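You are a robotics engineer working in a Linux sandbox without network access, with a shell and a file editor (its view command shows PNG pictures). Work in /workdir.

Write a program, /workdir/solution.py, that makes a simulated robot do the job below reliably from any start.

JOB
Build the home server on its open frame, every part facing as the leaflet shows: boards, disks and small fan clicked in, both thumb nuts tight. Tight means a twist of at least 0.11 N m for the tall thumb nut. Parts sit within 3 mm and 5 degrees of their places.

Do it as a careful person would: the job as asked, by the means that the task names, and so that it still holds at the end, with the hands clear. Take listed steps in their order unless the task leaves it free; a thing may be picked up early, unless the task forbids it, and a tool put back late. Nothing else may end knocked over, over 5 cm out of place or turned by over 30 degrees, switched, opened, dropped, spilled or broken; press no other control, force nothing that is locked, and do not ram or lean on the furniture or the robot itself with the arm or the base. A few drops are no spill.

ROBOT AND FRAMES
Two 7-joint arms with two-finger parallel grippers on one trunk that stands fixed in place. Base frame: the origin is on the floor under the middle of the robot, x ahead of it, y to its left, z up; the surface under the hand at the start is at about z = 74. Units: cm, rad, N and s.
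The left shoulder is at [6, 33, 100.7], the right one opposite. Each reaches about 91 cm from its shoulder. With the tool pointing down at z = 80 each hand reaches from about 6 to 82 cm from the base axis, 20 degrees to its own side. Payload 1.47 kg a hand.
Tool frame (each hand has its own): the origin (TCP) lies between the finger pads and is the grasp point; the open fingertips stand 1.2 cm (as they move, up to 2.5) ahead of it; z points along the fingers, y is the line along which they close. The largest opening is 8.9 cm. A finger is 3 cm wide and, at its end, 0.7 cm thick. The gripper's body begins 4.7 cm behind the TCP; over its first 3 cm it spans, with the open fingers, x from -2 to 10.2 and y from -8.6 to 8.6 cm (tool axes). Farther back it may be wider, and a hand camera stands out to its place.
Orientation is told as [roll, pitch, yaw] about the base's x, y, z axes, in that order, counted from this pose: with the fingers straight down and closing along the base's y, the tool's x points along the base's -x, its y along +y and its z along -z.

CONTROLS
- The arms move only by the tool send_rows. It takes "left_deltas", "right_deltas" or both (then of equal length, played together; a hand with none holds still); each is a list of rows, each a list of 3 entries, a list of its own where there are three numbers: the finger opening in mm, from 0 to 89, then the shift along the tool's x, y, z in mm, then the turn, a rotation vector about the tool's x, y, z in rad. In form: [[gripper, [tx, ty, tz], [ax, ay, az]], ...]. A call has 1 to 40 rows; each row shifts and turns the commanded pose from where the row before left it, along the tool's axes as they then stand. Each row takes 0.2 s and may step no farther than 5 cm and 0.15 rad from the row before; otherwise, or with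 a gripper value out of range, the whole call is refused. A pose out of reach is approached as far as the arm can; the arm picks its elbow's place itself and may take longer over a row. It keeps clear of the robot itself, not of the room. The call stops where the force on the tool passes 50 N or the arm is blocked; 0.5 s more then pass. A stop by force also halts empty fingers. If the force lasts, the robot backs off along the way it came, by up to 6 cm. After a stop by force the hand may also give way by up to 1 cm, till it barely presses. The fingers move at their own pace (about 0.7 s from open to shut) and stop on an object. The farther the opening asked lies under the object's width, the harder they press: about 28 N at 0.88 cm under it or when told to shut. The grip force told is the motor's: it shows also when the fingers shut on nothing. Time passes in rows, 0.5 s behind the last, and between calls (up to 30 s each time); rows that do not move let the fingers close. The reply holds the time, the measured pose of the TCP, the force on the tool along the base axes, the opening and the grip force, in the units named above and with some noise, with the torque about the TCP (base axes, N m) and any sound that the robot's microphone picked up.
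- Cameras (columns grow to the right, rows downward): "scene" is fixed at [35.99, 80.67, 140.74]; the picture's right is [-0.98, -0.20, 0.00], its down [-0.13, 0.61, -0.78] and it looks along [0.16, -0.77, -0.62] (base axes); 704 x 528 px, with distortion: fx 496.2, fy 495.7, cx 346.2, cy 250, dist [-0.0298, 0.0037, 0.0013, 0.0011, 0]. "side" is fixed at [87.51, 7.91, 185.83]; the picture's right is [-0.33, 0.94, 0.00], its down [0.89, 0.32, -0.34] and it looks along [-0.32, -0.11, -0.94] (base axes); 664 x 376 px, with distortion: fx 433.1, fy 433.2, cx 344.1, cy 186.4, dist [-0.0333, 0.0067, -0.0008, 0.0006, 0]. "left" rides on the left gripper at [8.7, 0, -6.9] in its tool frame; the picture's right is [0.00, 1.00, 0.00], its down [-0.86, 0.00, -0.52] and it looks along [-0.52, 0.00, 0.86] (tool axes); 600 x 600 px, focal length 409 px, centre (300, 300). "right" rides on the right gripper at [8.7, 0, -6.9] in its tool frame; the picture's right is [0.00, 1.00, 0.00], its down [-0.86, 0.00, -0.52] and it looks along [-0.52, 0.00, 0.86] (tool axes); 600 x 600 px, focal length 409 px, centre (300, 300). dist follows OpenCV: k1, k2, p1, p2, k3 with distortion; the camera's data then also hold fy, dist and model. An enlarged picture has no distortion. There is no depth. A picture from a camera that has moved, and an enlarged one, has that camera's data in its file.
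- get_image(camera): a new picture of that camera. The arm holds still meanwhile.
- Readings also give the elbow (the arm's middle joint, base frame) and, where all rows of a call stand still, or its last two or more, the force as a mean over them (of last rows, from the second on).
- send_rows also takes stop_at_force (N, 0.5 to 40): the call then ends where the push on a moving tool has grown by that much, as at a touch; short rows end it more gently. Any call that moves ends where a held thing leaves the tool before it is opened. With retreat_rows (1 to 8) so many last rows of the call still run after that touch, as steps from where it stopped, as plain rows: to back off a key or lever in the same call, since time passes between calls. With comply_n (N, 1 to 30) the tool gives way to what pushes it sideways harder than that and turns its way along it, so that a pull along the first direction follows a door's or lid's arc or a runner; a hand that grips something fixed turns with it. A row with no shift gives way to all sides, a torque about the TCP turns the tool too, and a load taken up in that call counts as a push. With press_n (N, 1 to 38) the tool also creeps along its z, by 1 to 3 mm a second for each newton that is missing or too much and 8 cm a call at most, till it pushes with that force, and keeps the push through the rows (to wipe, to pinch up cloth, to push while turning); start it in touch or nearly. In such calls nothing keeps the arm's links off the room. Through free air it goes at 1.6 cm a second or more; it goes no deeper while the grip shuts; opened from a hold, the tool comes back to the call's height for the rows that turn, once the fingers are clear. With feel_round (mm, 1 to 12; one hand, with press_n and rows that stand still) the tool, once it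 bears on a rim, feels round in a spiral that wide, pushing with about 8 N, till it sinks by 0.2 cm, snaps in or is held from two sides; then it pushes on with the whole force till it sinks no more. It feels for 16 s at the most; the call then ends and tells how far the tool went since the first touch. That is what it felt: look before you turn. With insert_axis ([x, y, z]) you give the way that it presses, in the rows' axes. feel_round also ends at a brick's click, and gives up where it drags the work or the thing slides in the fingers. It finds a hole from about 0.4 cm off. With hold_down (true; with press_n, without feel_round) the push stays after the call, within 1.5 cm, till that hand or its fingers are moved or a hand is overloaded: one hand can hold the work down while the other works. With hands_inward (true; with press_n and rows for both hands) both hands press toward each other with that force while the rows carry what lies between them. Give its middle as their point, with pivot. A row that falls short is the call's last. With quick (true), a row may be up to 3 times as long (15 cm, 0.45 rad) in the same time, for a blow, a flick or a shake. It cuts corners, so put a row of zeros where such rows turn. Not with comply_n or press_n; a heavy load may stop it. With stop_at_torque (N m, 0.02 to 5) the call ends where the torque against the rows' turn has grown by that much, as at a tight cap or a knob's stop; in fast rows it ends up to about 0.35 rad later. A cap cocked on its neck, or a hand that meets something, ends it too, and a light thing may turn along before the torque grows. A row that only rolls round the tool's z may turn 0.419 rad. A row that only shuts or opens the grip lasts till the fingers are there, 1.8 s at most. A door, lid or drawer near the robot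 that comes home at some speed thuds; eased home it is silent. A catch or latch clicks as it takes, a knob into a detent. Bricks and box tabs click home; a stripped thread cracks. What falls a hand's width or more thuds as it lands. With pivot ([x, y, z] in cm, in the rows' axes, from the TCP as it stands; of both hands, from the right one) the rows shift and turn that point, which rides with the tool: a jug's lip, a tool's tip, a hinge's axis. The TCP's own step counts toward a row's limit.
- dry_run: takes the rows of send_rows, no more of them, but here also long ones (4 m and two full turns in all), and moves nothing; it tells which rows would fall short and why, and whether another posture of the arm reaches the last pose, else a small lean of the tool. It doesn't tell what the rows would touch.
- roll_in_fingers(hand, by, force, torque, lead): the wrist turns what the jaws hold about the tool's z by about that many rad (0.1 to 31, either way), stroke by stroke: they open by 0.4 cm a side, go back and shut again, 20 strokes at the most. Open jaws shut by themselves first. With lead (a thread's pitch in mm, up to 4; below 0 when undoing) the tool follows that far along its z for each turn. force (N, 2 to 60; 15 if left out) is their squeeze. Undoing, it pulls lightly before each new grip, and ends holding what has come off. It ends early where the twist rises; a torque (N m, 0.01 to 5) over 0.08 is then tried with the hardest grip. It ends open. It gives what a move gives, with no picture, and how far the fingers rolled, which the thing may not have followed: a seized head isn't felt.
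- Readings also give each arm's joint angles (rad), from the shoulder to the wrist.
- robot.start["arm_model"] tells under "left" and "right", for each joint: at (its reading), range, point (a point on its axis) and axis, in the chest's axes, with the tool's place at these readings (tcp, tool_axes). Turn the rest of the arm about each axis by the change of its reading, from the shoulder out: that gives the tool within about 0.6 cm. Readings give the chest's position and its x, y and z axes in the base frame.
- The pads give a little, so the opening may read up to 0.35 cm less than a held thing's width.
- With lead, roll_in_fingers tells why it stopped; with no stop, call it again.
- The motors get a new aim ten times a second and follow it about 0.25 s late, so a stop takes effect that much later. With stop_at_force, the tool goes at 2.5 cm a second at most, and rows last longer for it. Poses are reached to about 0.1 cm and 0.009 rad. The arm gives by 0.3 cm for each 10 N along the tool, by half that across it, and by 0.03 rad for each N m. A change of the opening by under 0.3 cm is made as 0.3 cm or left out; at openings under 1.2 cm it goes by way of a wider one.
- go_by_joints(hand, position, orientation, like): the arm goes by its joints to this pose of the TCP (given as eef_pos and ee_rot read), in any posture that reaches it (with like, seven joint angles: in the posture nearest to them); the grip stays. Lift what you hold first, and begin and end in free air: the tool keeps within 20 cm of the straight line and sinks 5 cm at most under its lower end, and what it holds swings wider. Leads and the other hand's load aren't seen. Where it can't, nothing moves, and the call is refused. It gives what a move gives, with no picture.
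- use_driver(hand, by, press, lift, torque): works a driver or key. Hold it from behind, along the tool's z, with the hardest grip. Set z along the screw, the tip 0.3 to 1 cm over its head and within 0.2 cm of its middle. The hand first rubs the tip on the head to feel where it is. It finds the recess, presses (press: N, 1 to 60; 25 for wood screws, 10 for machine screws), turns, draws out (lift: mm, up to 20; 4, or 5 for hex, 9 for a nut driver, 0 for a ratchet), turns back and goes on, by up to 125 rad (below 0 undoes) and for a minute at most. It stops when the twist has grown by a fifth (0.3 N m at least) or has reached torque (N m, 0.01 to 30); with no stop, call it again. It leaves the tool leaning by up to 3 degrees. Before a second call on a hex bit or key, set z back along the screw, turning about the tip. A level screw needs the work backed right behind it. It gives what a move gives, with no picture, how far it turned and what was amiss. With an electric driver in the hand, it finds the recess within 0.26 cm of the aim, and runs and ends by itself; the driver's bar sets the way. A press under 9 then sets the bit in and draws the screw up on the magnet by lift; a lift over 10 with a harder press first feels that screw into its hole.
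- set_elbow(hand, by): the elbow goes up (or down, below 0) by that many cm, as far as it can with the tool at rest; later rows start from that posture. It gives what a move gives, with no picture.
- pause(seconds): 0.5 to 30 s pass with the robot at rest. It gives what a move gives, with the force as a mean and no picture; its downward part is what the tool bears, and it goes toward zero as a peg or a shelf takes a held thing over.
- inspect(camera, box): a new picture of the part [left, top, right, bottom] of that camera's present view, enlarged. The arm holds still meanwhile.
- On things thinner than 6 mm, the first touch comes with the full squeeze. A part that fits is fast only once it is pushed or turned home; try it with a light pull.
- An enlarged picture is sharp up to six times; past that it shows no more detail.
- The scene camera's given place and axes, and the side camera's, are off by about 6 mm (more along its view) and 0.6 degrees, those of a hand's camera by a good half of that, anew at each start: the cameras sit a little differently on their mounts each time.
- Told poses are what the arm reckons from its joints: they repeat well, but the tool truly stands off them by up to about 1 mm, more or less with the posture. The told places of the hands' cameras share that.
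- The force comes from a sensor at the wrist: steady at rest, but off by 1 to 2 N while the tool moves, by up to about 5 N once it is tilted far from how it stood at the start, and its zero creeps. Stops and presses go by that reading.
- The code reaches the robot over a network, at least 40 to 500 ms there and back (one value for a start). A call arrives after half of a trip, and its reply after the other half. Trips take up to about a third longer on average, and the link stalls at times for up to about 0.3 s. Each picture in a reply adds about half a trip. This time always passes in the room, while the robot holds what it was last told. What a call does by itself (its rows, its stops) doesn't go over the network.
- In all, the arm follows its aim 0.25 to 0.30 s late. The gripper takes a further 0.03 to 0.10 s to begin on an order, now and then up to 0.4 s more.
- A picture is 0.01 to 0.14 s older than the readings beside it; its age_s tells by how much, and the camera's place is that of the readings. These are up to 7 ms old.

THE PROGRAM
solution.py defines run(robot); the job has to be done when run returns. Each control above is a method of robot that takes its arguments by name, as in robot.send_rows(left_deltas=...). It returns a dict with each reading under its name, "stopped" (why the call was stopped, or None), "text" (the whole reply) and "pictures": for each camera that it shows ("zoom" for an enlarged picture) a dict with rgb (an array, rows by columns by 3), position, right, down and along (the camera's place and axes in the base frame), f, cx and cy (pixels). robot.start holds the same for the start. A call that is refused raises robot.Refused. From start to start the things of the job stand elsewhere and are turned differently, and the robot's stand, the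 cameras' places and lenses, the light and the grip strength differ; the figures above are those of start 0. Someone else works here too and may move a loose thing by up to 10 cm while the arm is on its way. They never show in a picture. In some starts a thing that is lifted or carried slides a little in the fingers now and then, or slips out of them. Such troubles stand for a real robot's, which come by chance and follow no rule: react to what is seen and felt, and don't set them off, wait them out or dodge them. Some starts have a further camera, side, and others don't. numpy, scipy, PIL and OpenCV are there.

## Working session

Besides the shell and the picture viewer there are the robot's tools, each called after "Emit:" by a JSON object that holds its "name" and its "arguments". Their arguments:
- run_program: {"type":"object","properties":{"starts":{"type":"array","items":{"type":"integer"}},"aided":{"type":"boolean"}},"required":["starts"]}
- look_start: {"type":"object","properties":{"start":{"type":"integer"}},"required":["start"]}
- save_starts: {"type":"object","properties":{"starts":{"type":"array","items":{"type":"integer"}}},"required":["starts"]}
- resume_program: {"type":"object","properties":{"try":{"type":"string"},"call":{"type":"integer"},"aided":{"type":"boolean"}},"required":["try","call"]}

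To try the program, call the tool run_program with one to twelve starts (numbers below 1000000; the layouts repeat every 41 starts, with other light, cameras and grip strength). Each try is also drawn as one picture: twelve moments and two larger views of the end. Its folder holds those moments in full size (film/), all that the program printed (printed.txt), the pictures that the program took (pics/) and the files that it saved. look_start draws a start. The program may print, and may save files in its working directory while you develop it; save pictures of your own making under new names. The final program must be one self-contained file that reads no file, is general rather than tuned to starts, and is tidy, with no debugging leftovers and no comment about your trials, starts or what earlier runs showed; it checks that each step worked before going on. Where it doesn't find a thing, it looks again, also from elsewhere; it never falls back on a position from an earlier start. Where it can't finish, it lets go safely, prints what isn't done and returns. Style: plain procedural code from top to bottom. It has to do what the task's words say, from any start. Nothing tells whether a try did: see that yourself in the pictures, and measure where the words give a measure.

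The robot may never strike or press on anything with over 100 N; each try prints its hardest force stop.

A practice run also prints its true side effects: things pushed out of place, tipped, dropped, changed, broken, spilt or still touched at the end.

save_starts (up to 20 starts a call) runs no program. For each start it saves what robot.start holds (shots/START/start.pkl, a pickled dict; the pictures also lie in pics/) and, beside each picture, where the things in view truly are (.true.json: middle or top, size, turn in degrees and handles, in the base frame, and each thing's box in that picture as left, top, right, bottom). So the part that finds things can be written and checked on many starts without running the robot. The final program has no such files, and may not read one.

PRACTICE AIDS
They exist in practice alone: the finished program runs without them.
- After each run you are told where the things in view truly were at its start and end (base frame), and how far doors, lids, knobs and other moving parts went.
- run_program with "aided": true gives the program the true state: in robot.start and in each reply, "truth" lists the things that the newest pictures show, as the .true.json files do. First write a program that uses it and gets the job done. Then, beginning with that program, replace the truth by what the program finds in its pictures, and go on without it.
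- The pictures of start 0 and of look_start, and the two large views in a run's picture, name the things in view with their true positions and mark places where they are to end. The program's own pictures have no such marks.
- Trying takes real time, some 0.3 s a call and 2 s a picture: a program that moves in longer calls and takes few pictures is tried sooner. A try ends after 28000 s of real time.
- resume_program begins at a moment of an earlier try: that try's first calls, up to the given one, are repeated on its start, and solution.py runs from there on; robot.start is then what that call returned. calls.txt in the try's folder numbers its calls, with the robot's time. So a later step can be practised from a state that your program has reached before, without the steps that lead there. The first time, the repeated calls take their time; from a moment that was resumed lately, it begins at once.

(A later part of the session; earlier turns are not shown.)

```bash
cd /workdir && cat src/10_geometry.py src/20_models.py
```

```text
import itertools

import cv2
import numpy as np
from scipy.spatial.transform import Rotation

# ---------------------------------------------------------------- geometry
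# Lengths are in cm. A pose is a 4 x 4 matrix.

TABLE = 74.0
UP = np.array([0.0, 0.0, 1.0])


def unit(v):
    return v / np.maximum(np.linalg.norm(v, axis=-1, keepdims=True), 1e-9)


def pose(position=(0, 0, 0), axes=None):
    T = np.eye(4)
    T[:3, 3] = position
    if axes is not None:
        T[:3, :3] = axes
    return T


def shift(x, y, z):
    return pose((x, y, z))


def turn(x, y, z):
    """The pose that only turns, by this rotation vector."""
    return pose(axes=cv2.Rodrigues(np.array([x, y, z], float))[0])


def inverse(T):
    return pose(-T[:3, :3].T @ T[:3, 3], T[:3, :3].T)


def apply(T, points):
    return np.asarray(points, float) @ T[:3, :3].T + T[:3, 3]


def rotation_vector(T):
    return Rotation.from_matrix(T[:3, :3]).as_rotvec()


def difference(A, B):
    """Distance and angle between two poses."""
    cosine = (np.sum(A[:3, :3] * B[:3, :3]) - 1) / 2
    return np.linalg.norm(A[:3, 3] - B[:3, 3]), np.arccos(np.clip(cosine, -1, 1))


def blend(A, B, share):
    step = turn(*share * rotation_vector(inverse(A) @ B))
    return pose(A[:3, 3] + share * (B[:3, 3] - A[:3, 3]), (A @ step)[:3, :3])


def raised(T, height):
    return shift(0, 0, height) @ T


def wrapped(angle):
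    return (angle + np.pi) % (2 * np.pi) - np.pi


# ---------------------------------------------------------------- the shapes of the things
# Each thing is a set of boxes and upright cylinders. Its axes are those that it has in the
# finished server: x to the right and y to the back in the leaflet's view from above.

# A material's look is told against the table's: red over green, yellow over blue and brightness
# (see opponent), each with its spread.
LOOKS = {
    'table': ((0, 0, -0.04), (0.05, 0.07, 0.22)), 'white': ((0.15, 0.2, 0.2), (0.06, 0.07, 0.1)),
    'black': ((0.14, 0.19, -0.55), (0.09, 0.1, 0.24)), 'green': ((-0.16, 0.2, -0.35), (0.14, 0.1, 0.28)),
    'teal': ((-0.38, -0.16, -0.22), (0.16, 0.12, 0.25)), 'red': ((0.85, 0.6, -0.4), (0.3, 0.2, 0.35)),
    'blue': ((-0.08, -0.38, -0.35), (0.12, 0.2, 0.3)), 'copper': ((0.56, 0.88, -0.38), (0.2, 0.33, 0.35)),
    'yellow': ((0.31, 1.35, -0.04), (0.1, 0.45, 0.22)), 'brass': ((0.29, 0.9, -0.1), (0.12, 0.4, 0.28)),
    'cream': ((0.17, 0.29, 0.17), (0.06, 0.08, 0.15)), 'grey': ((0.13, 0.18, -0.02), (0.06, 0.07, 0.13)),
    'pink': ((0.47, 0.3, 0.1), (0.1, 0.1, 0.2)), 'paper': ((0.17, 0.27, 0.1), (0.07, 0.1, 0.2)),
    'metal': ((0.14, 0.2, 0.08), (0.07, 0.09, 0.27)), 'unknown': ((0, 0, 0), (9, 9, 9)),
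}
TABLE_LOOK = np.array([-0.15, -0.18, 2.44])
MATERIALS = list(LOOKS)
METAL, UNKNOWN = MATERIALS.index('metal'), MATERIALS.index('unknown')
COLOURS, COLOUR_SPREADS = np.array(list(LOOKS.values()), np.float32).transpose(1, 0, 2)


def box(material, x, y, z, bevel=0.0):
    """Each of x, y is a (from, to) range or a half width."""
    x, y = [(-a, a) if np.isscalar(a) else sorted(a) for a in (x, y)]
    return [(MATERIALS.index(material), (x[0], y[0], z[0]), (x[1], y[1], z[1]), False, bevel)]


def cylinder(material, x, y, radius, z):
    return [(MATERIALS.index(material), (x - radius, y - radius, z[0]), (x + radius, y + radius, z[1]), True, 0.0)]


def mark(material, x, y, z):
    """A patch of colour on a face, whose outline is not exact."""
    return box(material, x, y, (z - 0.02, z + 0.01), None)


def guides(x, y, half_x, half_y, z, cheek, wall=0.3):
    """Two U-shaped guides that take the ends of a part; the halves are their outer measures."""
    solids = []
    for end in (-1, 1):
        for side in (-1, 1):
            if half_x > half_y:
                solids += box('black', (x + end * half_x, x + end * (half_x - cheek)),
                              (y + side * half_y, y + side * (half_y - wall)), z)
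            else:
                solids += box('black', (x + side * half_x, x + side * (half_x - wall)),
                              (y + end * half_y, y + end * (half_y - cheek)), z)
        if half_x > half_y:
            solids += box('black', (x + end * half_x, x + end * (half_x - wall)), (y - half_y, y + half_y), z)
        else:
            solids += box('black', (x - half_x, x + half_x), (y + end * half_y, y + end * (half_y - wall)), z)
    return solids


def edge_samples(solids, spacing):
    """Points along all edges: place, direction, both face normals, rounding radius and solid."""
    rows = []
    for index, (material, low, high, is_round, bevel) in enumerate(solids):
        if material == UNKNOWN or bevel is None:
            continue
        low, high = np.array(low, float), np.array(high, float)
        middle, half = (low + high) / 2, (high - low) / 2

        def along(axis):
            reach = half[axis] - bevel - 0.1
            count = int(min(2 * reach / spacing + 1, 24)) if reach > 0 else 0
            return [np.eye(3)[axis] * reach * ((2 * k + 1) / count - 1) for k in range(count)]

        if is_round:
            count = int(np.clip(6.3 * half[0] / spacing, 12, 28))
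            for angle in np.arange(count) * 2 * np.pi / count:
                out = np.array([np.cos(angle), np.sin(angle), 0])
                for end in (-UP, UP):
                    rows.append(np.r_[middle + half * (out + end), np.cross(UP, out), out, end, 0, index])
            for step in along(2):
                for way in (-UP, UP):
                    rows.append(np.r_[middle + step, way, np.zeros(6), half[0], index])
            continue
        for axis in range(3):
            for first in np.eye(3)[(axis + 1) % 3] * [[-1], [1]]:
                for second in np.eye(3)[(axis + 2) % 3] * [[-1], [1]]:
                    corner = middle + (half - bevel) * (first + second)
                    rows += [np.r_[corner + step, np.eye(3)[axis], first, second, bevel, index]
                             for step in along(axis)]
    return np.array(rows)


def shape(solids, spacing=None):
    material, low, high, is_round, _ = [np.array(column) for column in zip(*solids)]
    return dict(material=material, low=low.astype(float), high=high.astype(float), round=is_round,
                middle=(low.min(0) + high.max(0)) / 2, half=(high.max(0) - low.min(0)) / 2,
                edges=edge_samples(solids, spacing) if spacing else None)


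BOARD_HOLES = [(-7.8, -7.8), (7.8, -7.8), (-5.0, 7.8), (2.8, 7.8)]
BOARD_AT = (-5.0, -2.2, 1.1)
STUDS = [(-0.8, -2.1), (-0.8, 6.5)]


def frame_solids():
    solids = box('white', 16.5, 11.25, (0, 0.5), 0.12)
    for x, y in BOARD_HOLES:
        solids += cylinder('brass', x + BOARD_AT[0], y + BOARD_AT[1], 0.4, (0.5, BOARD_AT[2]))
    for x in (-10.0, 0.0):
        solids += guides(x, 9.3, 4.35, 1.6, (0.5, 3.15), 1.1)
    for x in (6.0, 8.8):
        solids += guides(x, -2.5, 0.7, 5.35, (0.5, 2.7), 1.1)
    return solids + guides(13.8, -2.5, 2.4, 7.9, (0.5, 2.15), 1.5, 0.35)


def board_solids():
    solids = box('green', 8.5, 8.5, (0, 0.16)) + box('metal', (-8.5, -6.1), (-4.45, 6.75), (0.16, 3.35), 0.08)
    solids += box('cream', (-3.1, 1.5), (-0.1, 4.5), (0.16, 0.46))
    for x in (-3.13, 1.53):
        for y in (-0.13, 4.53):
            inward_x, inward_y = np.sign(-0.8 - x), np.sign(2.2 - y)
            solids += box('cream', (x, x + 0.9 * inward_x), (y, y + 0.3 * inward_y), (0.46, 0.86))
            solids += box('cream', (x, x + 0.3 * inward_x), (y, y + 0.9 * inward_y), (0.46, 0.86))
    for x in (4.7, 7.1):
        solids += box('black', (x - 0.4, x + 0.4), (-5.6, 8.0), (0.16, 0.86))
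    solids += box('cream', (-4.8, 1.8), (-7.0, -6.2), (0.16, 0.86))
    solids += box('black', (-5.0, 2.5), (-5.0, -3.6), (0.16, 0.56)) + box('black', (4.5, 6.6), (-8.0, -6.6), (0.16, 0.46))
    for x, y in STUDS:
        solids += cylinder('black', x, y, 0.6, (0.16, 1.7)) + cylinder('metal', x, y, 0.2, (1.7, 3.1))
    return solids + box('unknown', (-5.7, -5.1), (-2.3, 6.0), (0.16, 0.95))


SHAPES = {
    'frame': shape(frame_solids(), 0.35),
    'board': shape(board_solids(), 0.3),
    'processor': shape(box('green', 2.0, 2.0, (0, 0.2)) + box('metal', 1.93, 1.93, (0.2, 0.7), 0.08)
                       + mark('yellow', (-1.8, -1.0), (-1.8, -1.0), 0.7), 0.15),
    'memory': shape(box('red', 0.35, 6.65, (0.6, 3.4), 0.08) + box('brass', 0.08, 6.5, (0, 0.6)), 0.15),
    'cooler': shape(box('copper', 2.75, 2.55, (0.8, 3.2)) + box('metal', 0.8, 5.1, (0.6, 0.78))
                    + box('unknown', 1.8, 1.8, (0, 0.6)) + box('black', (2.55, 2.8), 1.5, (3.2, 3.55))
                    + box('black', (-2.8, -2.55), 1.5, (3.2, 3.55)), 0.15),
    'nut': shape(cylinder('metal', 0, 0, 0.74, (0, 0.2)) + cylinder('metal', 0, 0, 0.45, (0.2, 2.8))
                 + cylinder('metal', 0, 0, 0.82, (2.8, 4.2)), 0.1),
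    'small fan': shape(box('black', 2.5, 2.5, (0, 1.4)) + mark('copper', 1.6, 1.6, 1.4)
                       + mark('black', 0.75, 0.75, 1.401), 0.15),
    'card': shape(box('teal', 4.5, 0.08, (0.6, 5.6)) + box('brass', 3.0, 0.1, (0, 0.6))
                  + box('black', (-1.8, 2.4), 0.62, (2.2, 5.4)) + box('metal', (-4.5, -2.8), 0.75, (2.4, 4.0))
                  + box('metal', (-4.6, -4.5), 0.9, (1.0, 6.6)), 0.15),
    'disk': shape(box('blue', 0.35, 5.0, (0, 7.0), 0.1), 0.2),
    'power supply': shape(box('grey', 2.0, 7.5, (0, 8.15), 0.1) + box('yellow', 1.4, (-6.85, -4.05), (8.15, 8.16)), 0.2),
    'large fan': shape(box('black', 4.0, 1.25, (0, 8.0)), 0.2),
    'leaflet': shape(box('paper', 21.0, (0, 0.3), (0.5, 30.3)), 1.0),
    'leaflet foot': shape(box('paper', 21.0, (0, 0.3), (0.5, 9.0)), 1.0),
    'holder': shape(box('black', 10.0, 7.5, (0, 0.6), 0.12) + box('black', 0.45, 2.8, (0.6, 2.0))
                    + sum((guides(x, 0, 0.7, 7.0, (0.6, 2.4), 1.45) for x in (-8.4, -4.2)), [])
                    + sum((guides(x, 0, 0.7, 5.35, (0.6, 2.4), 1.45) for x in (4.2, 8.4)), []), 0.4),
}
SYMMETRY = {'memory': 2, 'cooler': 2, 'small fan': 4, 'disk': 2, 'large fan': 2, 'nut': 12}


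def fingertip(opening):
    """How far the fingertips stand ahead of the TCP: they swing on a parallelogram."""
    return np.sqrt(5.5 ** 2 - (opening / 2 - 0.9) ** 2) - 3.0


def hand_shape(opening, swell=0.0):
    tip, inner = fingertip(opening), opening / 2
    solids = (box('unknown', 2.7, 5.1, (-8.0, -4.7)) + box('unknown', (-5.7, 3.8), 5.4, (-17.0, -8.0))
              + box('unknown', (7.3, 11.0), 1.6, (-9.8, -6.3)) + box('unknown', (3.8, 7.3), 0.8, (-12.5, -7.8)))
    for side in (-1, 1):
        for width, start, thick, z in [(1.6, 0, 0.7, (tip - 1.0, tip)), (1.6, 0, 1.3, (tip - 4.0, tip - 1.0)),
                                       (1.6, 0.2, 3.2, (tip - 5.4, tip - 4.0)),
                                       (1.2, 0.2, min(5.3, 8.6 - inner), (-8.0, tip - 5.4))]:
            solids += box('unknown', width + swell, (side * (inner + start - swell), side * (inner + thick + swell)),
                          (z[0], z[1] + swell))
    return shape(solids)


def thing(kind, T=None, own_shape=None):
    return dict(kind=kind, shape=own_shape or SHAPES[kind], T=T)


def middle_of(item):
    return apply(item['T'], item['shape']['middle'])
```

```bash
cd /workdir && cat src/30_fit.py src/35_search.py
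```

```text
# ---------------------------------------------------------------- fitting a shape to a picture's edges

def project(view, points):
    """Pixel columns and rows, and depth, of points in the base frame."""
    local = apply(inverse(view['T']), points)
    depth = np.maximum(local[..., 2], 0.5)
    return local[..., :2] / depth[..., None] * view['f'] + view['centre'], depth


def slab_hits(origin, rays, low, high):
    """Where rays enter and leave boxes, for each axis."""
    safe = np.where(np.abs(rays) < 1e-9, 1e-9, rays)[:, None]
    a, b = (low - origin) / safe, (high - origin) / safe
    return np.minimum(a, b), np.maximum(a, b)


def cast(origin, rays, things):
    """Distance, material and owner (index, -1 for the table) of what each ray meets first."""
    distance = np.where(rays[:, 2] < -1e-3, (TABLE - origin[2]) / np.minimum(rays[:, 2], -1e-3), 1e3)
    material = np.where(distance < 200, 0, UNKNOWN)
    owner = np.full(len(rays), -1)
    for index, item in enumerate(things):
        form, start = item['shape'], apply(inverse(item['T']), origin)
        local = rays @ item['T'][:3, :3]
        enter, leave = slab_hits(start, local, form['middle'] - form['half'], form['middle'] + form['half'])
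        near = np.flatnonzero(enter.max(2)[:, 0] < leave.min(2)[:, 0])
        if not len(near):
            continue
        local = local[near]
        enter, leave = slab_hits(start, local, form['low'], form['high'])
        enter, leave = enter.max(2), leave.min(2)
        for k in np.flatnonzero(form['round']):
            offset = start[:2] - (form['low'][k, :2] + form['high'][k, :2]) / 2
            radius = (form['high'][k, 0] - form['low'][k, 0]) / 2
            square = np.maximum(np.sum(local[:, :2] ** 2, 1), 1e-9)
            closest = -(local[:, :2] @ offset) / square
            chord = closest ** 2 - (offset @ offset - radius ** 2) / square
            chord = np.where(chord > 0, np.sqrt(np.abs(chord)), -1.0)
            enter[:, k] = np.maximum(enter[:, k], closest - chord)
            leave[:, k] = np.minimum(leave[:, k], closest + chord)
        enter = np.where((enter < leave) & (enter > 1.5), enter, np.inf)
        first = enter.argmin(1)
        reach = enter[np.arange(len(near)), first]
        nearer = reach < distance[near]
        near = near[nearer]
        distance[near], material[near], owner[near] = reach[nearer], form['material'][first[nearer]], index
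    return distance, material, owner


def outline(view, item, others):
    """The points of a thing where the picture should show a change of colour."""
    T, samples, eye = item['T'], item['shape']['edges'], view['T'][:3, 3]
    rays = unit(samples[:, :3] - apply(inverse(T), eye))
    first, second = np.sum(rays * samples[:, 6:9], 1), np.sum(rays * samples[:, 9:12], 1)
    keep = (first * second <= 0) & (np.abs(np.sum(rays * samples[:, 3:6], 1)) < 0.97)
    samples, rays = samples[keep], rays[keep]
    out = unit(np.cross(samples[:, 3:6], rays))
    out *= np.where(np.sum(out * (samples[:, 6:9] + samples[:, 9:12]), 1) < 0, -1, 1)[:, None]
    points, out = apply(T, samples[:, :3] + samples[:, 12:13] * out), out @ T[:3, :3].T
    pixels, depth = project(view, points)
    keep = np.all((pixels > 6) & (pixels < np.array(view['log'].shape[1::-1]) - 6), 1) & (depth > 2)
    samples, points, out, pixels, depth = samples[keep], points[keep], out[keep], pixels[keep], depth[keep]
    beside = out * (np.maximum(1.5 * depth / view['f'], 0.05) + 0.45 * samples[:, 12] * samples[:, 6:9].any(1))[:, None]
    things = [item] + [other for other in others if other is not item] + view['hands']
    inner = cast(eye, unit(points - beside - eye), things)
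    outer = cast(eye, unit(points + beside - eye), things)
    distance, own = np.linalg.norm(points - eye, axis=1), item['shape']['material'][samples[:, 13].astype(int)]
    keep = ((inner[2] == 0) & (inner[1] == own) & (inner[0] > distance - 1.0) & (outer[1] != own)
            & (outer[0] > distance - 0.5) & (outer[1] != UNKNOWN))
    ray = unit(points - eye)
    across = (project(view, points + 0.01 * out)[0] - pixels) / 0.01
    tangent = unit(project(view, points + 0.01 * np.cross(out, ray))[0] - pixels)
    normal = tangent[:, ::-1] * [1, -1]
    scale = np.sum(across * normal, 1)
    found = dict(points=points, out=out, pixels=pixels, normal=normal * np.sign(scale)[:, None], scale=np.abs(scale),
                 inside=own, outside=outer[1], samples=samples)
    return {key: value[keep] for key, value in found.items()}


def opponent(log_colour):
    """Two colour differences, and brightness at a low weight, as shading changes it most."""
    red, green, blue = np.moveaxis(log_colour, -1, 0)
    return np.stack([(red - green) * 0.71, (red + green - 2 * blue) * 0.41, (red + green + blue) * 0.17], -1)


def find_edges(view, line, reach):
    """Offsets (cm, outward) and strengths of the fitting colour changes near each outline point."""
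    step = np.maximum(reach * line['scale'] / 12, 0.7)
    blur = float(np.round(0.6 * np.median(step), 1))
    image = cv2.GaussianBlur(view['log'], (0, 0), blur) if blur > 0.5 else view['log']
    offsets = np.arange(-14, 15) * step[:, None]
    profile = 0
    for aside in (-2, -1, 0, 1, 2):
        base = line['pixels'] - 0.5 + aside * np.minimum(step, 1.5)[:, None] * line['normal'][:, ::-1] * [1, -1]
        where = (base[:, None] + offsets[..., None] * line['normal'][:, None]).astype(np.float32)
        profile = profile + cv2.remap(image, where, None, cv2.INTER_LINEAR, borderMode=cv2.BORDER_REPLICATE) / 5
    change = opponent(profile[:, :-2] - profile[:, 2:])
    expected = unit(COLOURS[line['inside']] - COLOURS[line['outside']])
    size = np.linalg.norm(change, axis=2)
    agreement = np.sum(change * expected[:, None], 2) / np.maximum(size, 1e-6)
    shiny = (line['inside'] >= METAL) | (line['outside'] >= METAL)
    gate = np.where(shiny[:, None], 0.8, np.clip((agreement - 0.1) / 0.6, 0, 1))
    level = np.linalg.norm(np.exp(profile[:, :-2] / 2) - np.exp(profile[:, 2:] / 2), axis=2)
    before, peak, after = level[:, :-2], level[:, 1:-1], level[:, 2:]
    between = np.clip((before - after) / np.minimum(2 * (before - 2 * peak + after), -1e-6), -0.5, 0.5)
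    strength = (size * gate)[:, 1:-1] * (peak >= before) * (peak > after)
    strength = strength ** 2 / (strength ** 2 + (0.03 + 0.4 * strength.max(1, keepdims=True)) ** 2)
    return (offsets[:, 2:-2] + between * step[:, None]) / line['scale'][:, None], strength ** 2


def pose_change(step, about):
    """The small motion (shift, rotation vector) in the axes of the pose 'about', as a base-frame pose."""
    return about @ pose(step[:3], turn(*step[3:])[:3, :3]) @ inverse(about)


def motion_rows(line, about):
    """How each outline point moves outward under a small motion in the axes of 'about'."""
    lever = np.cross(line['points'] - about[:3, 3], line['out'])
    return np.hstack([line['out'] @ about[:3, :3], lever @ about[:3, :3]])


def solve_edges(rows, offsets, strengths, grain, reach, spread, so_far):
    """The motion that brings most outline points onto edges, held back by what is known already."""
    step, prior = np.zeros(rows.shape[1]), 1 / np.square(spread)
    for width in reach * np.array([0.6, 0.45, 0.35, 0.25, 0.2, 0.15]):
        width = np.hypot(width, grain)
        weights = strengths * np.exp(-0.5 * ((offsets - (rows @ step)[:, None]) / width[:, None]) ** 2)
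        weights /= (weights.sum(1, keepdims=True) + 0.05) * 6 * width[:, None] ** 2
        information = (rows.T * weights.sum(1)) @ rows + np.diag(prior)
        step = np.linalg.solve(information, rows.T @ (weights * offsets).sum(1) - prior * so_far)
    return step, information


def fit(item, views, others, spread, about=None, reaches=(0.8, 0.4, 0.2, 0.12, 0.1)):
    """Moves a thing onto its edges in the pictures. 'spread' is the doubt about its pose along and
    about the axes of 'about'. Returns the share of its outline that was found."""
    about = pose(middle_of(item)) if about is None else about
    so_far = np.zeros(6)
    for reach in reaches:
        lines = [(view, outline(view, item, others)) for view in views]
        lines = [(view, line) for view, line in lines if len(line['points']) >= 4]
        item['seen'] = sum(len(line['points']) for _, line in lines)
        if item['seen'] < 12:
            return 0.0
        offsets, strengths = [np.vstack(part) for part in zip(*[find_edges(view, line, reach) for view, line in lines])]
        rows = np.vstack([motion_rows(line, about) for _, line in lines])
        grain = np.concatenate([0.6 / line['scale'] + 0.008 for _, line in lines])
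        step, item['information'] = solve_edges(rows, offsets, strengths, grain, reach, spread, so_far)
        so_far += step
        item['T'] = pose_change(step, about) @ item['T']
    close = np.abs(offsets - (rows @ step)[:, None]) < 2 * grain[:, None] + 0.02
    return float(np.mean((strengths * close).max(1) > 0.12))



# ---------------------------------------------------------------- searching pictures for a thing

CELL = 0.3
SHRINK = 2


def rays_through(view, pixels):
    return unit(np.c_[(pixels - view['centre']) / view['f'], np.ones(len(pixels))]) @ view['T'][:3, :3].T


def study(view, things):
    """Adds to a wide view how much each pixel looks like each material, and what known things explain."""
    size = len(view['log']) // SHRINK
    colour = opponent(cv2.resize(view['log'], (size, size), interpolation=cv2.INTER_AREA))
    table = TABLE_LOOK
    for width in ([0.12, 0.16, 0.4], [0.06, 0.08, 0.3]):
        similar = colour[np.all(np.abs(colour - table) < width, 2)]
        table = np.median(similar, 0) if len(similar) > 300 else table
    away = (colour[:, :, None] - table.astype(np.float32) - COLOURS) / COLOUR_SPREADS
    view['likeness'] = np.exp(-0.25 * np.sum(away ** 2, 3) ** 1.3).transpose(2, 0, 1).copy()
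    view['likeness'][MATERIALS.index('paper')] = 1 - view['likeness'][0]
    view['depth'], view['explained'] = np.full((size, size), 300, np.float32), np.zeros((size, size), np.float32)
    for item in view['hands'] + things:
        explain(view, item)


def pixels_of(view, item):
    """Rows, columns, depths and materials of the pixels that would show a thing."""
    pixels = project(view, apply(item['T'], corners(item['shape'])))[0] / SHRINK
    (left, top), (right, bottom) = np.clip([pixels.min(0), pixels.max(0) + 1], 0, len(view['depth'])).astype(int)
    rows, columns = np.mgrid[top:bottom, left:right].reshape(2, -1)
    depth, material, owner = cast(view['T'][:3, 3], rays_through(view, (np.c_[columns, rows] + 0.5) * SHRINK), [item])
    shown = (owner == 0) & (depth < view['depth'][rows, columns] + 0.3)
    return rows[shown], columns[shown], depth[shown], material[shown]


def explain(view, item):
    rows, columns, depth, material = pixels_of(view, item)
    view['depth'][rows, columns] = depth
    for index in set(material) - {UNKNOWN}:
        mask = np.zeros_like(view['depth'])
        mask[rows[material == index], columns[material == index]] = 1
        fitting = cv2.dilate(mask, np.ones((5, 5))) * np.minimum(2 * view['likeness'][index], 1)
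        view['explained'] = np.maximum(view['explained'], cv2.dilate(fitting, np.ones((3, 3))))


def evidence(views, area, height, material):
    """A map of how much the views speak for this material (None: for nothing new) at this height."""
    points = np.float32(np.dstack(np.meshgrid(*area, [height], indexing='ij')))
    total, count, free = 0, 0.4, 0
    for view in views:
        local = cv2.transform(points, inverse(view['T'])[:3])
        where = (local[..., :2] * (view['f'] / np.maximum(local[..., 2:], 1)) + np.float32(view['centre'])) / SHRINK - 0.5
        depth, explained, likeness = [cv2.remap(layer, where, None, cv2.INTER_LINEAR) for layer in
                                      (view['depth'], view['explained'], view['likeness'][material or 0])]
        seen = depth > np.sqrt(np.einsum('ijk,ijk->ij', local, local)) - 1.0
        total, count = total + seen * (1 - 0.9 * explained) * likeness, count + seen * (1 - 0.6 * explained)
        free = np.maximum(free, np.where(seen, np.maximum(likeness, explained), 0.3))
    return np.float32(free if material is None else total / count)


def stencil(item):
    """A thing seen from straight above, as weighted masks for each height and material and for its rim."""
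    reach = int(np.linalg.norm(apply(item['T'], corners(item['shape']))[:, :2], axis=1).max() / CELL) + 5
    cells = np.mgrid[-reach:reach + 1, -reach:reach + 1].reshape(2, -1).T * CELL
    eye = np.array([0, 0, 5000.0])
    depth, material, owner = [part.reshape(2 * reach + 1, -1) for part in
                              cast(eye, unit(np.c_[cells, np.full(len(cells), TABLE)] - eye), [item])]
    inside = owner == 0
    tops = np.where(inside, eye[2] - depth, 0).astype(np.float32)
    spacing = 1.5
    rim = (cv2.dilate(inside.astype(np.uint8), np.ones((7, 7))) > cv2.dilate(inside.astype(np.uint8), np.ones((3, 3))))
    groups = [(int(index), inside & (material == index), tops) for index in set(material[inside]) - {UNKNOWN}]
    shares = np.array([mask.sum() ** 0.3 for _, mask, _ in groups])
    groups.append((None, rim, cv2.dilate(tops, np.ones((7, 7)))))
    layers = []
    for (index, mask, heights), share in zip(groups, [*0.65 * shares / shares.sum(), 0.35]):
        levels = np.round((heights - tops.max()) / spacing)
        for level in set(levels[mask]):
            part = mask & (levels == level)
            layers.append((heights[part].mean(), index, np.float32(part * share / mask.sum())))
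    return layers


def guesses(views, area, kind, rest, count, yaws=None):
    """The likeliest poses of a thing that rests like this, found by turning and sliding its stencil."""
    layers = stencil(thing(kind, rest))
    maps = [evidence(views, area, height, material) for height, material, _ in layers]
    size = len(layers[0][2])
    if yaws is None:
        yaws = np.arange(0, 360 // SYMMETRY.get(kind, 1) if rest[2, 2] > 0.99 else 360, 6 if size > 60 else 10)
    scores = []
    for yaw in yaws:
        spin = cv2.getRotationMatrix2D((size // 2, size // 2), float(yaw), 1)
        scores.append(sum(cv2.filter2D(each, -1, cv2.warpAffine(mask, spin, (size, size)), borderType=cv2.BORDER_CONSTANT)
                          for each, (_, _, mask) in zip(maps, layers)))
    scores, found = np.array(scores), []
    for _ in range(count):
        index, row, column = np.unravel_index(scores.argmax(), scores.shape)
        found.append((scores.max(), shift(area[0][row], area[1][column], 0) @ turn(0, 0, np.radians(yaws[index])) @ rest))
        alike = np.abs(wrapped(np.radians(yaws - yaws[index]))) < 0.6
        scores[alike, max(row - 6, 0):row + 7, max(column - 6, 0):column + 7] = 0
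    return found


def agreement(item, views):
    """How well the colours that a thing would show at its pose agree with the views (0 to 1)."""
    sums, counts = np.zeros(len(MATERIALS)), np.zeros(len(MATERIALS))
    for view in views:
        rows, columns, _, material = pixels_of(view, item)
        likeness = view['likeness'][material, rows, columns] * (1 - 0.7 * view['explained'][rows, columns])
        sums += np.bincount(material, likeness, len(MATERIALS))
        counts += np.bincount(material, minlength=len(MATERIALS))
    sums, counts = sums[:UNKNOWN], counts[:UNKNOWN]
    return float(np.sum(sums / (counts + 3) * counts ** 0.3) / max(np.sum(counts ** 0.3), 1))


def resting(kind, R=None, level=TABLE):
    """The pose of a thing that is turned by R and rests on this level, with its middle over the origin."""
    T = np.eye(4) if R is None else R
    points = apply(T, corners(SHAPES[kind]))
    return shift(*-apply(T, SHAPES[kind]['middle'])[:2], level - points[:, 2].min()) @ T


def best_match(kind, poses, views, things, spread):
    """The thing at the best fitting one of these rough poses, with a score from 0 to 1."""
    found = []
    for T in poses:
        item = thing(kind, T)
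        share = fit(item, views, things, spread, reaches=(1.6, 1.0, 0.6, 0.4) if spread[2] > 0.3 else (0.8, 0.5, 0.35))
        item['score'] = np.sqrt(share * agreement(item, views))
        found.append(item)
    return max(found, key=lambda item: item['score'])
```

```bash
cd /workdir && cat src/40_kinematics.py src/45_clearance.py src/50_motion.py
```

```text
# ---------------------------------------------------------------- the arms' kinematics

TOOL_DOWN = np.diag([-1.0, 1.0, -1.0])
EASY_POSTURE = np.array([0.0, 0.0, 0.0, 1.9, 0.0, 1.2, 0.0])
JOINT_MARGIN = 0.16


def arm_model(reading, hand):
    told = reading['arm_model'][hand]
    chest = pose(reading['chest position'], np.array(reading['chest axes']).T)
    axes = unit(np.array(told['axis']) @ chest[:3, :3].T)
    tool = pose(told['tcp'], Rotation.from_matrix(np.array(told['tool_axes']).T).as_matrix())
    return dict(at=np.array(told['at']), limits=np.array(told['range']).T + [[JOINT_MARGIN], [-JOINT_MARGIN]],
                points=apply(chest, told['point']), axes=axes, tool=chest @ tool,
                skews=np.array([np.cross(np.eye(3), axis) for axis in axes]))


def forward(model, joints):
    """Tool poses, and points on and directions of the joints' axes, for rows of joint angles."""
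    T = np.tile(np.eye(4), (len(joints), 1, 1))
    link, points, axes = T.copy(), [], []
    for angle, point, axis, skew in zip((joints - model['at']).T, model['points'], model['axes'], model['skews']):
        points.append(T[:, :3, :3] @ point + T[:, :3, 3])
        axes.append(T[:, :3, :3] @ axis)
        angle = angle[:, None, None]
        link[:, :3, :3] = np.eye(3) + np.sin(angle) * skew + (1 - np.cos(angle)) * (skew @ skew)
        link[:, :3, 3] = point - link[:, :3, :3] @ point
        T = T @ link
    return T @ model['tool'], np.stack(points, 1), np.stack(axes, 1)


def postures(model, goals, start=None):
    """Elbow-up joint angles for tool poses, and whether they reach them."""
    goals = np.asarray(goals)
    low, high = model['limits']
    if start is None:
        wrist = goals[:, :3, 3] - 18 * goals[:, :3, 2] - model['points'][0]
        joints = np.tile(EASY_POSTURE, (len(goals), 1))
        joints[:, 0] = np.arctan2(wrist[:, 1], wrist[:, 0]) * model['axes'][0, 2]
    else:
        joints = np.broadcast_to(start, (len(goals), 7)).copy()
    for count in range(24):
        T, points, axes = forward(model, joints)
        twist = Rotation.from_matrix(goals[:, :3, :3] @ T[:, :3, :3].transpose(0, 2, 1)).as_rotvec()
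        if count == 0 and start is None:
            joints[:, 6] = wrapped(np.sum(twist * axes[:, 6], 1))
            continue
        error = np.hstack([goals[:, :3, 3] - T[:, :3, 3], 25 * twist])
        jacobian = np.concatenate([np.cross(axes, T[:, None, :3, 3] - points), 25 * axes], 2)
        free = count < 8 and start is None
        if not free:
            pull = np.einsum('nji,ni->nj', jacobian, error)
            jacobian *= ~((joints <= low) & (pull < 0) | (joints >= high) & (pull > 0))[..., None]
        ease = -joints * [0, 0, 0.4, 0, 0.2, 0, 0] * (count < 16)
        square = jacobian.transpose(0, 2, 1) @ jacobian + (1.0 + 0.5 * np.sum(error ** 2, 1))[:, None, None] * np.eye(6)
        rest = error - np.einsum('nji,nj->ni', jacobian, ease)
        joints += ease + (jacobian @ np.linalg.solve(square, rest[..., None]))[..., 0]
        joints = np.c_[np.clip(joints, low, high)[:, :6], wrapped(joints[:, 6])] if free else np.clip(joints, low, high)
    return joints, np.linalg.norm(error, axis=1) < 0.1


# ---------------------------------------------------------------- keeping clear of things

def box_gaps(poses, first, second):
    """The least gap between two sets of boxes (middles, halves), for poses of the first in the second."""
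    axes, own = np.broadcast_to(np.eye(3), (len(poses), 3, 3)), poses[:, :3, :3].transpose(0, 2, 1)
    crossed = np.cross(axes[:, :, None], own[:, None]).reshape(-1, 9, 3)
    axes = np.concatenate([axes, own, unit(crossed + 1e-7)], 1)
    own = axes @ poses[:, :3, :3]
    apart = (own @ first[0].T + axes @ poses[:, :3, 3:])[..., None] - (axes @ second[0].T)[:, :, None]
    reach = (np.abs(own) @ first[1].T)[..., None] + (np.abs(axes) @ second[1].T)[:, :, None]
    return (np.abs(apart) - reach).max(1).min((1, 2))


def clearance(form, poses, things, enough=3.0):
    """For each pose of a shape, its gap to the nearest of the things; below 0 they overlap."""
    poses = np.asarray(poses).reshape(-1, 4, 4)
    least = np.full(len(poses), enough)
    for item in things:
        local, pair = inverse(item['T']) @ poses, (form, item['shape'])
        rough = box_gaps(local, *[(each['middle'][None], each['half'][None]) for each in pair])
        near = np.flatnonzero((rough < least) & (least > -0.3))
        boxes = [((each['high'] + each['low']) / 2, (each['high'] - each['low']) / 2) for each in pair]
        for some in np.array_split(near, len(near) // 200 + 1) if len(near) else []:
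            least[some] = np.minimum(least[some], box_gaps(local[some], *boxes))
    return least


def corners(form):
    """The corners of all of a shape's boxes."""
    ends = np.array(np.meshgrid([0, 1], [0, 1], [0, 1])).reshape(3, -1).T
    return np.where(ends[:, None], form['high'], form['low']).reshape(-1, 3)


# ---------------------------------------------------------------- moving the arms

HANDS = ('left', 'right')
OPEN = 8.9
CEILING = TABLE + 10.5


class Trouble(Exception):
    """A step did not go as it should."""


def other_hand(hand):
    return HANDS[hand == 'left']


def tool(job, hand):
    axes = Rotation.from_euler('xyz', job['now'][hand + '_ee_rot']).as_matrix() @ TOOL_DOWN
    return pose(job['now'][hand + '_eef_pos'], axes)


def joints_of(job, hand):
    return np.array(job['now'][hand + '_joint angles'])


def opening_of(job, hand):
    return job['now'][hand + '_gripper_width']


def take_in(job, reply):
    """Notes a reply's readings and sounds, and moves held things along with the hands."""
    job['now'].update(reply)
    job['clicks'] += 'click' in reply['text'].lower()
    for hand in HANDS:
        if job[hand]['held']:
            job[hand]['held']['T'] = tool(job, hand) @ job[hand]['in hand']
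    return reply


def obstacles(job, hand, apart_from=()):
    """All that this hand, with what it holds, must keep clear of."""
    skipped = [job[hand]['held'], *apart_from]
    return [item for item in job['things'] + job['bounds'] if not any(item is each for each in skipped)]


def room_for(job, hand, poses, things):
    """The gap between the things and the hand with its load, for each pose."""
    arm, poses = job[hand], np.asarray(poses)
    gaps = clearance(hand_shape(opening_of(job, hand)), poses, things)
    if arm['held']:
        gaps = np.minimum(gaps, clearance(arm['held']['shape'], poses @ arm['in hand'], things))
    return gaps


def steps_between(start, goal, step):
    distance, angle = difference(start, goal)
    count = int(np.ceil(max(distance / step, angle / min(0.14, 0.04 * step + 0.02), 1e-6)))
    return [blend(start, goal, (k + 1) / count) for k in range(count)]


def play(job, hand, poses, **options):
    """Sends one row for each pose, beginning where the tool is now."""
    before, rows = tool(job, hand), []
    for after in poses:
        change, before = inverse(before) @ after, after
        rows.append([10 * job[hand]['asked'], list(10 * change[:3, 3]), list(rotation_vector(change))])
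    for first in range(0, len(rows), 40):
        reply = take_in(job, job['robot'].send_rows(**{hand + '_deltas': rows[first:first + 40]}, **options))
        if reply['stopped']:
            break
    return reply


def move(job, hand, *goals, step=3.0, **options):
    """Goes straight from goal to goal, by 'step' cm in each row."""
    poses = [tool(job, hand)]
    for goal in goals:
        poses += steps_between(poses[-1], goal, step)
    return play(job, hand, poses[1:], **options)


def set_fingers(job, hand, opening):
    if abs(opening - job[hand]['asked']) > 0.05:
        job[hand]['asked'] = float(np.clip(opening, 0, OPEN))
        play(job, hand, [tool(job, hand)])
    return opening_of(job, hand)


def swing(job, hand, goal, like):
    angles = Rotation.from_matrix(goal[:3, :3] @ TOOL_DOWN).as_euler('xyz')
    return take_in(job, job['robot'].go_by_joints(hand=hand, position=list(goal[:3, 3]), orientation=list(angles),
                                                  like=list(like)))


def lifted(job, hand, T, extra):
    """A pose over the given one from which the hand and its load pass over everything on the table."""
    arm = job[hand]
    points = corners(hand_shape(opening_of(job, hand)))
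    if arm['held']:
        points = np.vstack([points, apply(arm['in hand'], corners(arm['held']['shape']))])
    T = raised(T, max(CEILING + extra - apply(T, points)[:, 2].min(), 0))
    inward = unit((arm['model']['points'][0] - T[:3, 3]) * [1, 1, 0])
    options = np.array([shift(*inward * distance) @ T for distance in (0, 1, 2, 3.5, 5, 8, 12, 18, -4, -8)])
    joints, reached = postures(arm['model'], options)
    best = np.argmax(reached & (room_for(job, hand, options, job['bounds']) > 1.5))
    return options[best], joints[best]


def route(job, hand, goal):
    """Poses over the start and over the goal, and postures between them, such that the swing is clear."""
    model, here = job[hand]['model'], tool(job, hand)
    cover = thing('cover', np.eye(4), shape(box('unknown', (job['table'][0] - 5, 200), 200, (0, CEILING - 1.5))))
    for extra in (0, 3, 7, 12, 18):
        (leave, _), (arrive, last) = lifted(job, hand, here, extra), lifted(job, hand, goal, extra)
        first = postures(model, [leave], joints_of(job, hand))[0][0]
        for tuck in (0, 0.3, 0.6):
            share = np.linspace(0, 1, 25)[:, None]
            joints = first + share * (last - first) + tuck * np.sin(np.pi * share) * [0, -1, 0, 0.8, 0, 0.2, 0]
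            if room_for(job, hand, forward(model, joints)[0], job['bounds'] + [cover]).min() > 0.3:
                return leave, joints[[8, 16, 24] if tuck else [12, 24] if abs(last - first)[0] > 1 else [24]], arrive
    raise Trouble('there is no clear way for the %s arm' % hand)


def go(job, hand, goal):
    """Brings the tool to a pose in free air: straight if it is near, else over the things on the table."""
    arm, here = job[hand], tool(job, hand)
    near = np.abs(postures(arm['model'], [goal])[0][0] - joints_of(job, hand)).max() < 0.7
    if near and room_for(job, hand, steps_between(here, goal, 1.0), obstacles(job, hand)).min() > 1.0:
        reply = move(job, hand, goal)
    else:
        leave, joints, arrive = route(job, hand, goal)
        if difference(here, leave)[0] > 0.3:
            move(job, hand, leave)
        for T, like in zip([*forward(arm['model'], joints)[0][:-1], arrive], joints):
            reply = swing(job, hand, T, like)
        if difference(arrive, goal)[0] > 0.3:
            reply = move(job, hand, goal)
    if difference(tool(job, hand), goal)[0] > 1.5:
        raise Trouble('the %s arm did not get through (%s)' % (hand, reply['stopped']))


def resting_place(job, hand):
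    side = 1 if hand == 'left' else -1
    return pose(job[hand]['model']['points'][0] + [25, side * 6, 6], turn(0, 0, np.pi)[:3, :3] @ TOOL_DOWN)


def park(job, hand):
    """Folds an empty arm up, out of the other's way."""
    if not job[hand]['held'] and difference(tool(job, hand), resting_place(job, hand))[0] > 2:
        go(job, hand, resting_place(job, hand))


def travel(job, hand, goal):
    park(job, other_hand(hand))
    go(job, hand, goal)
```

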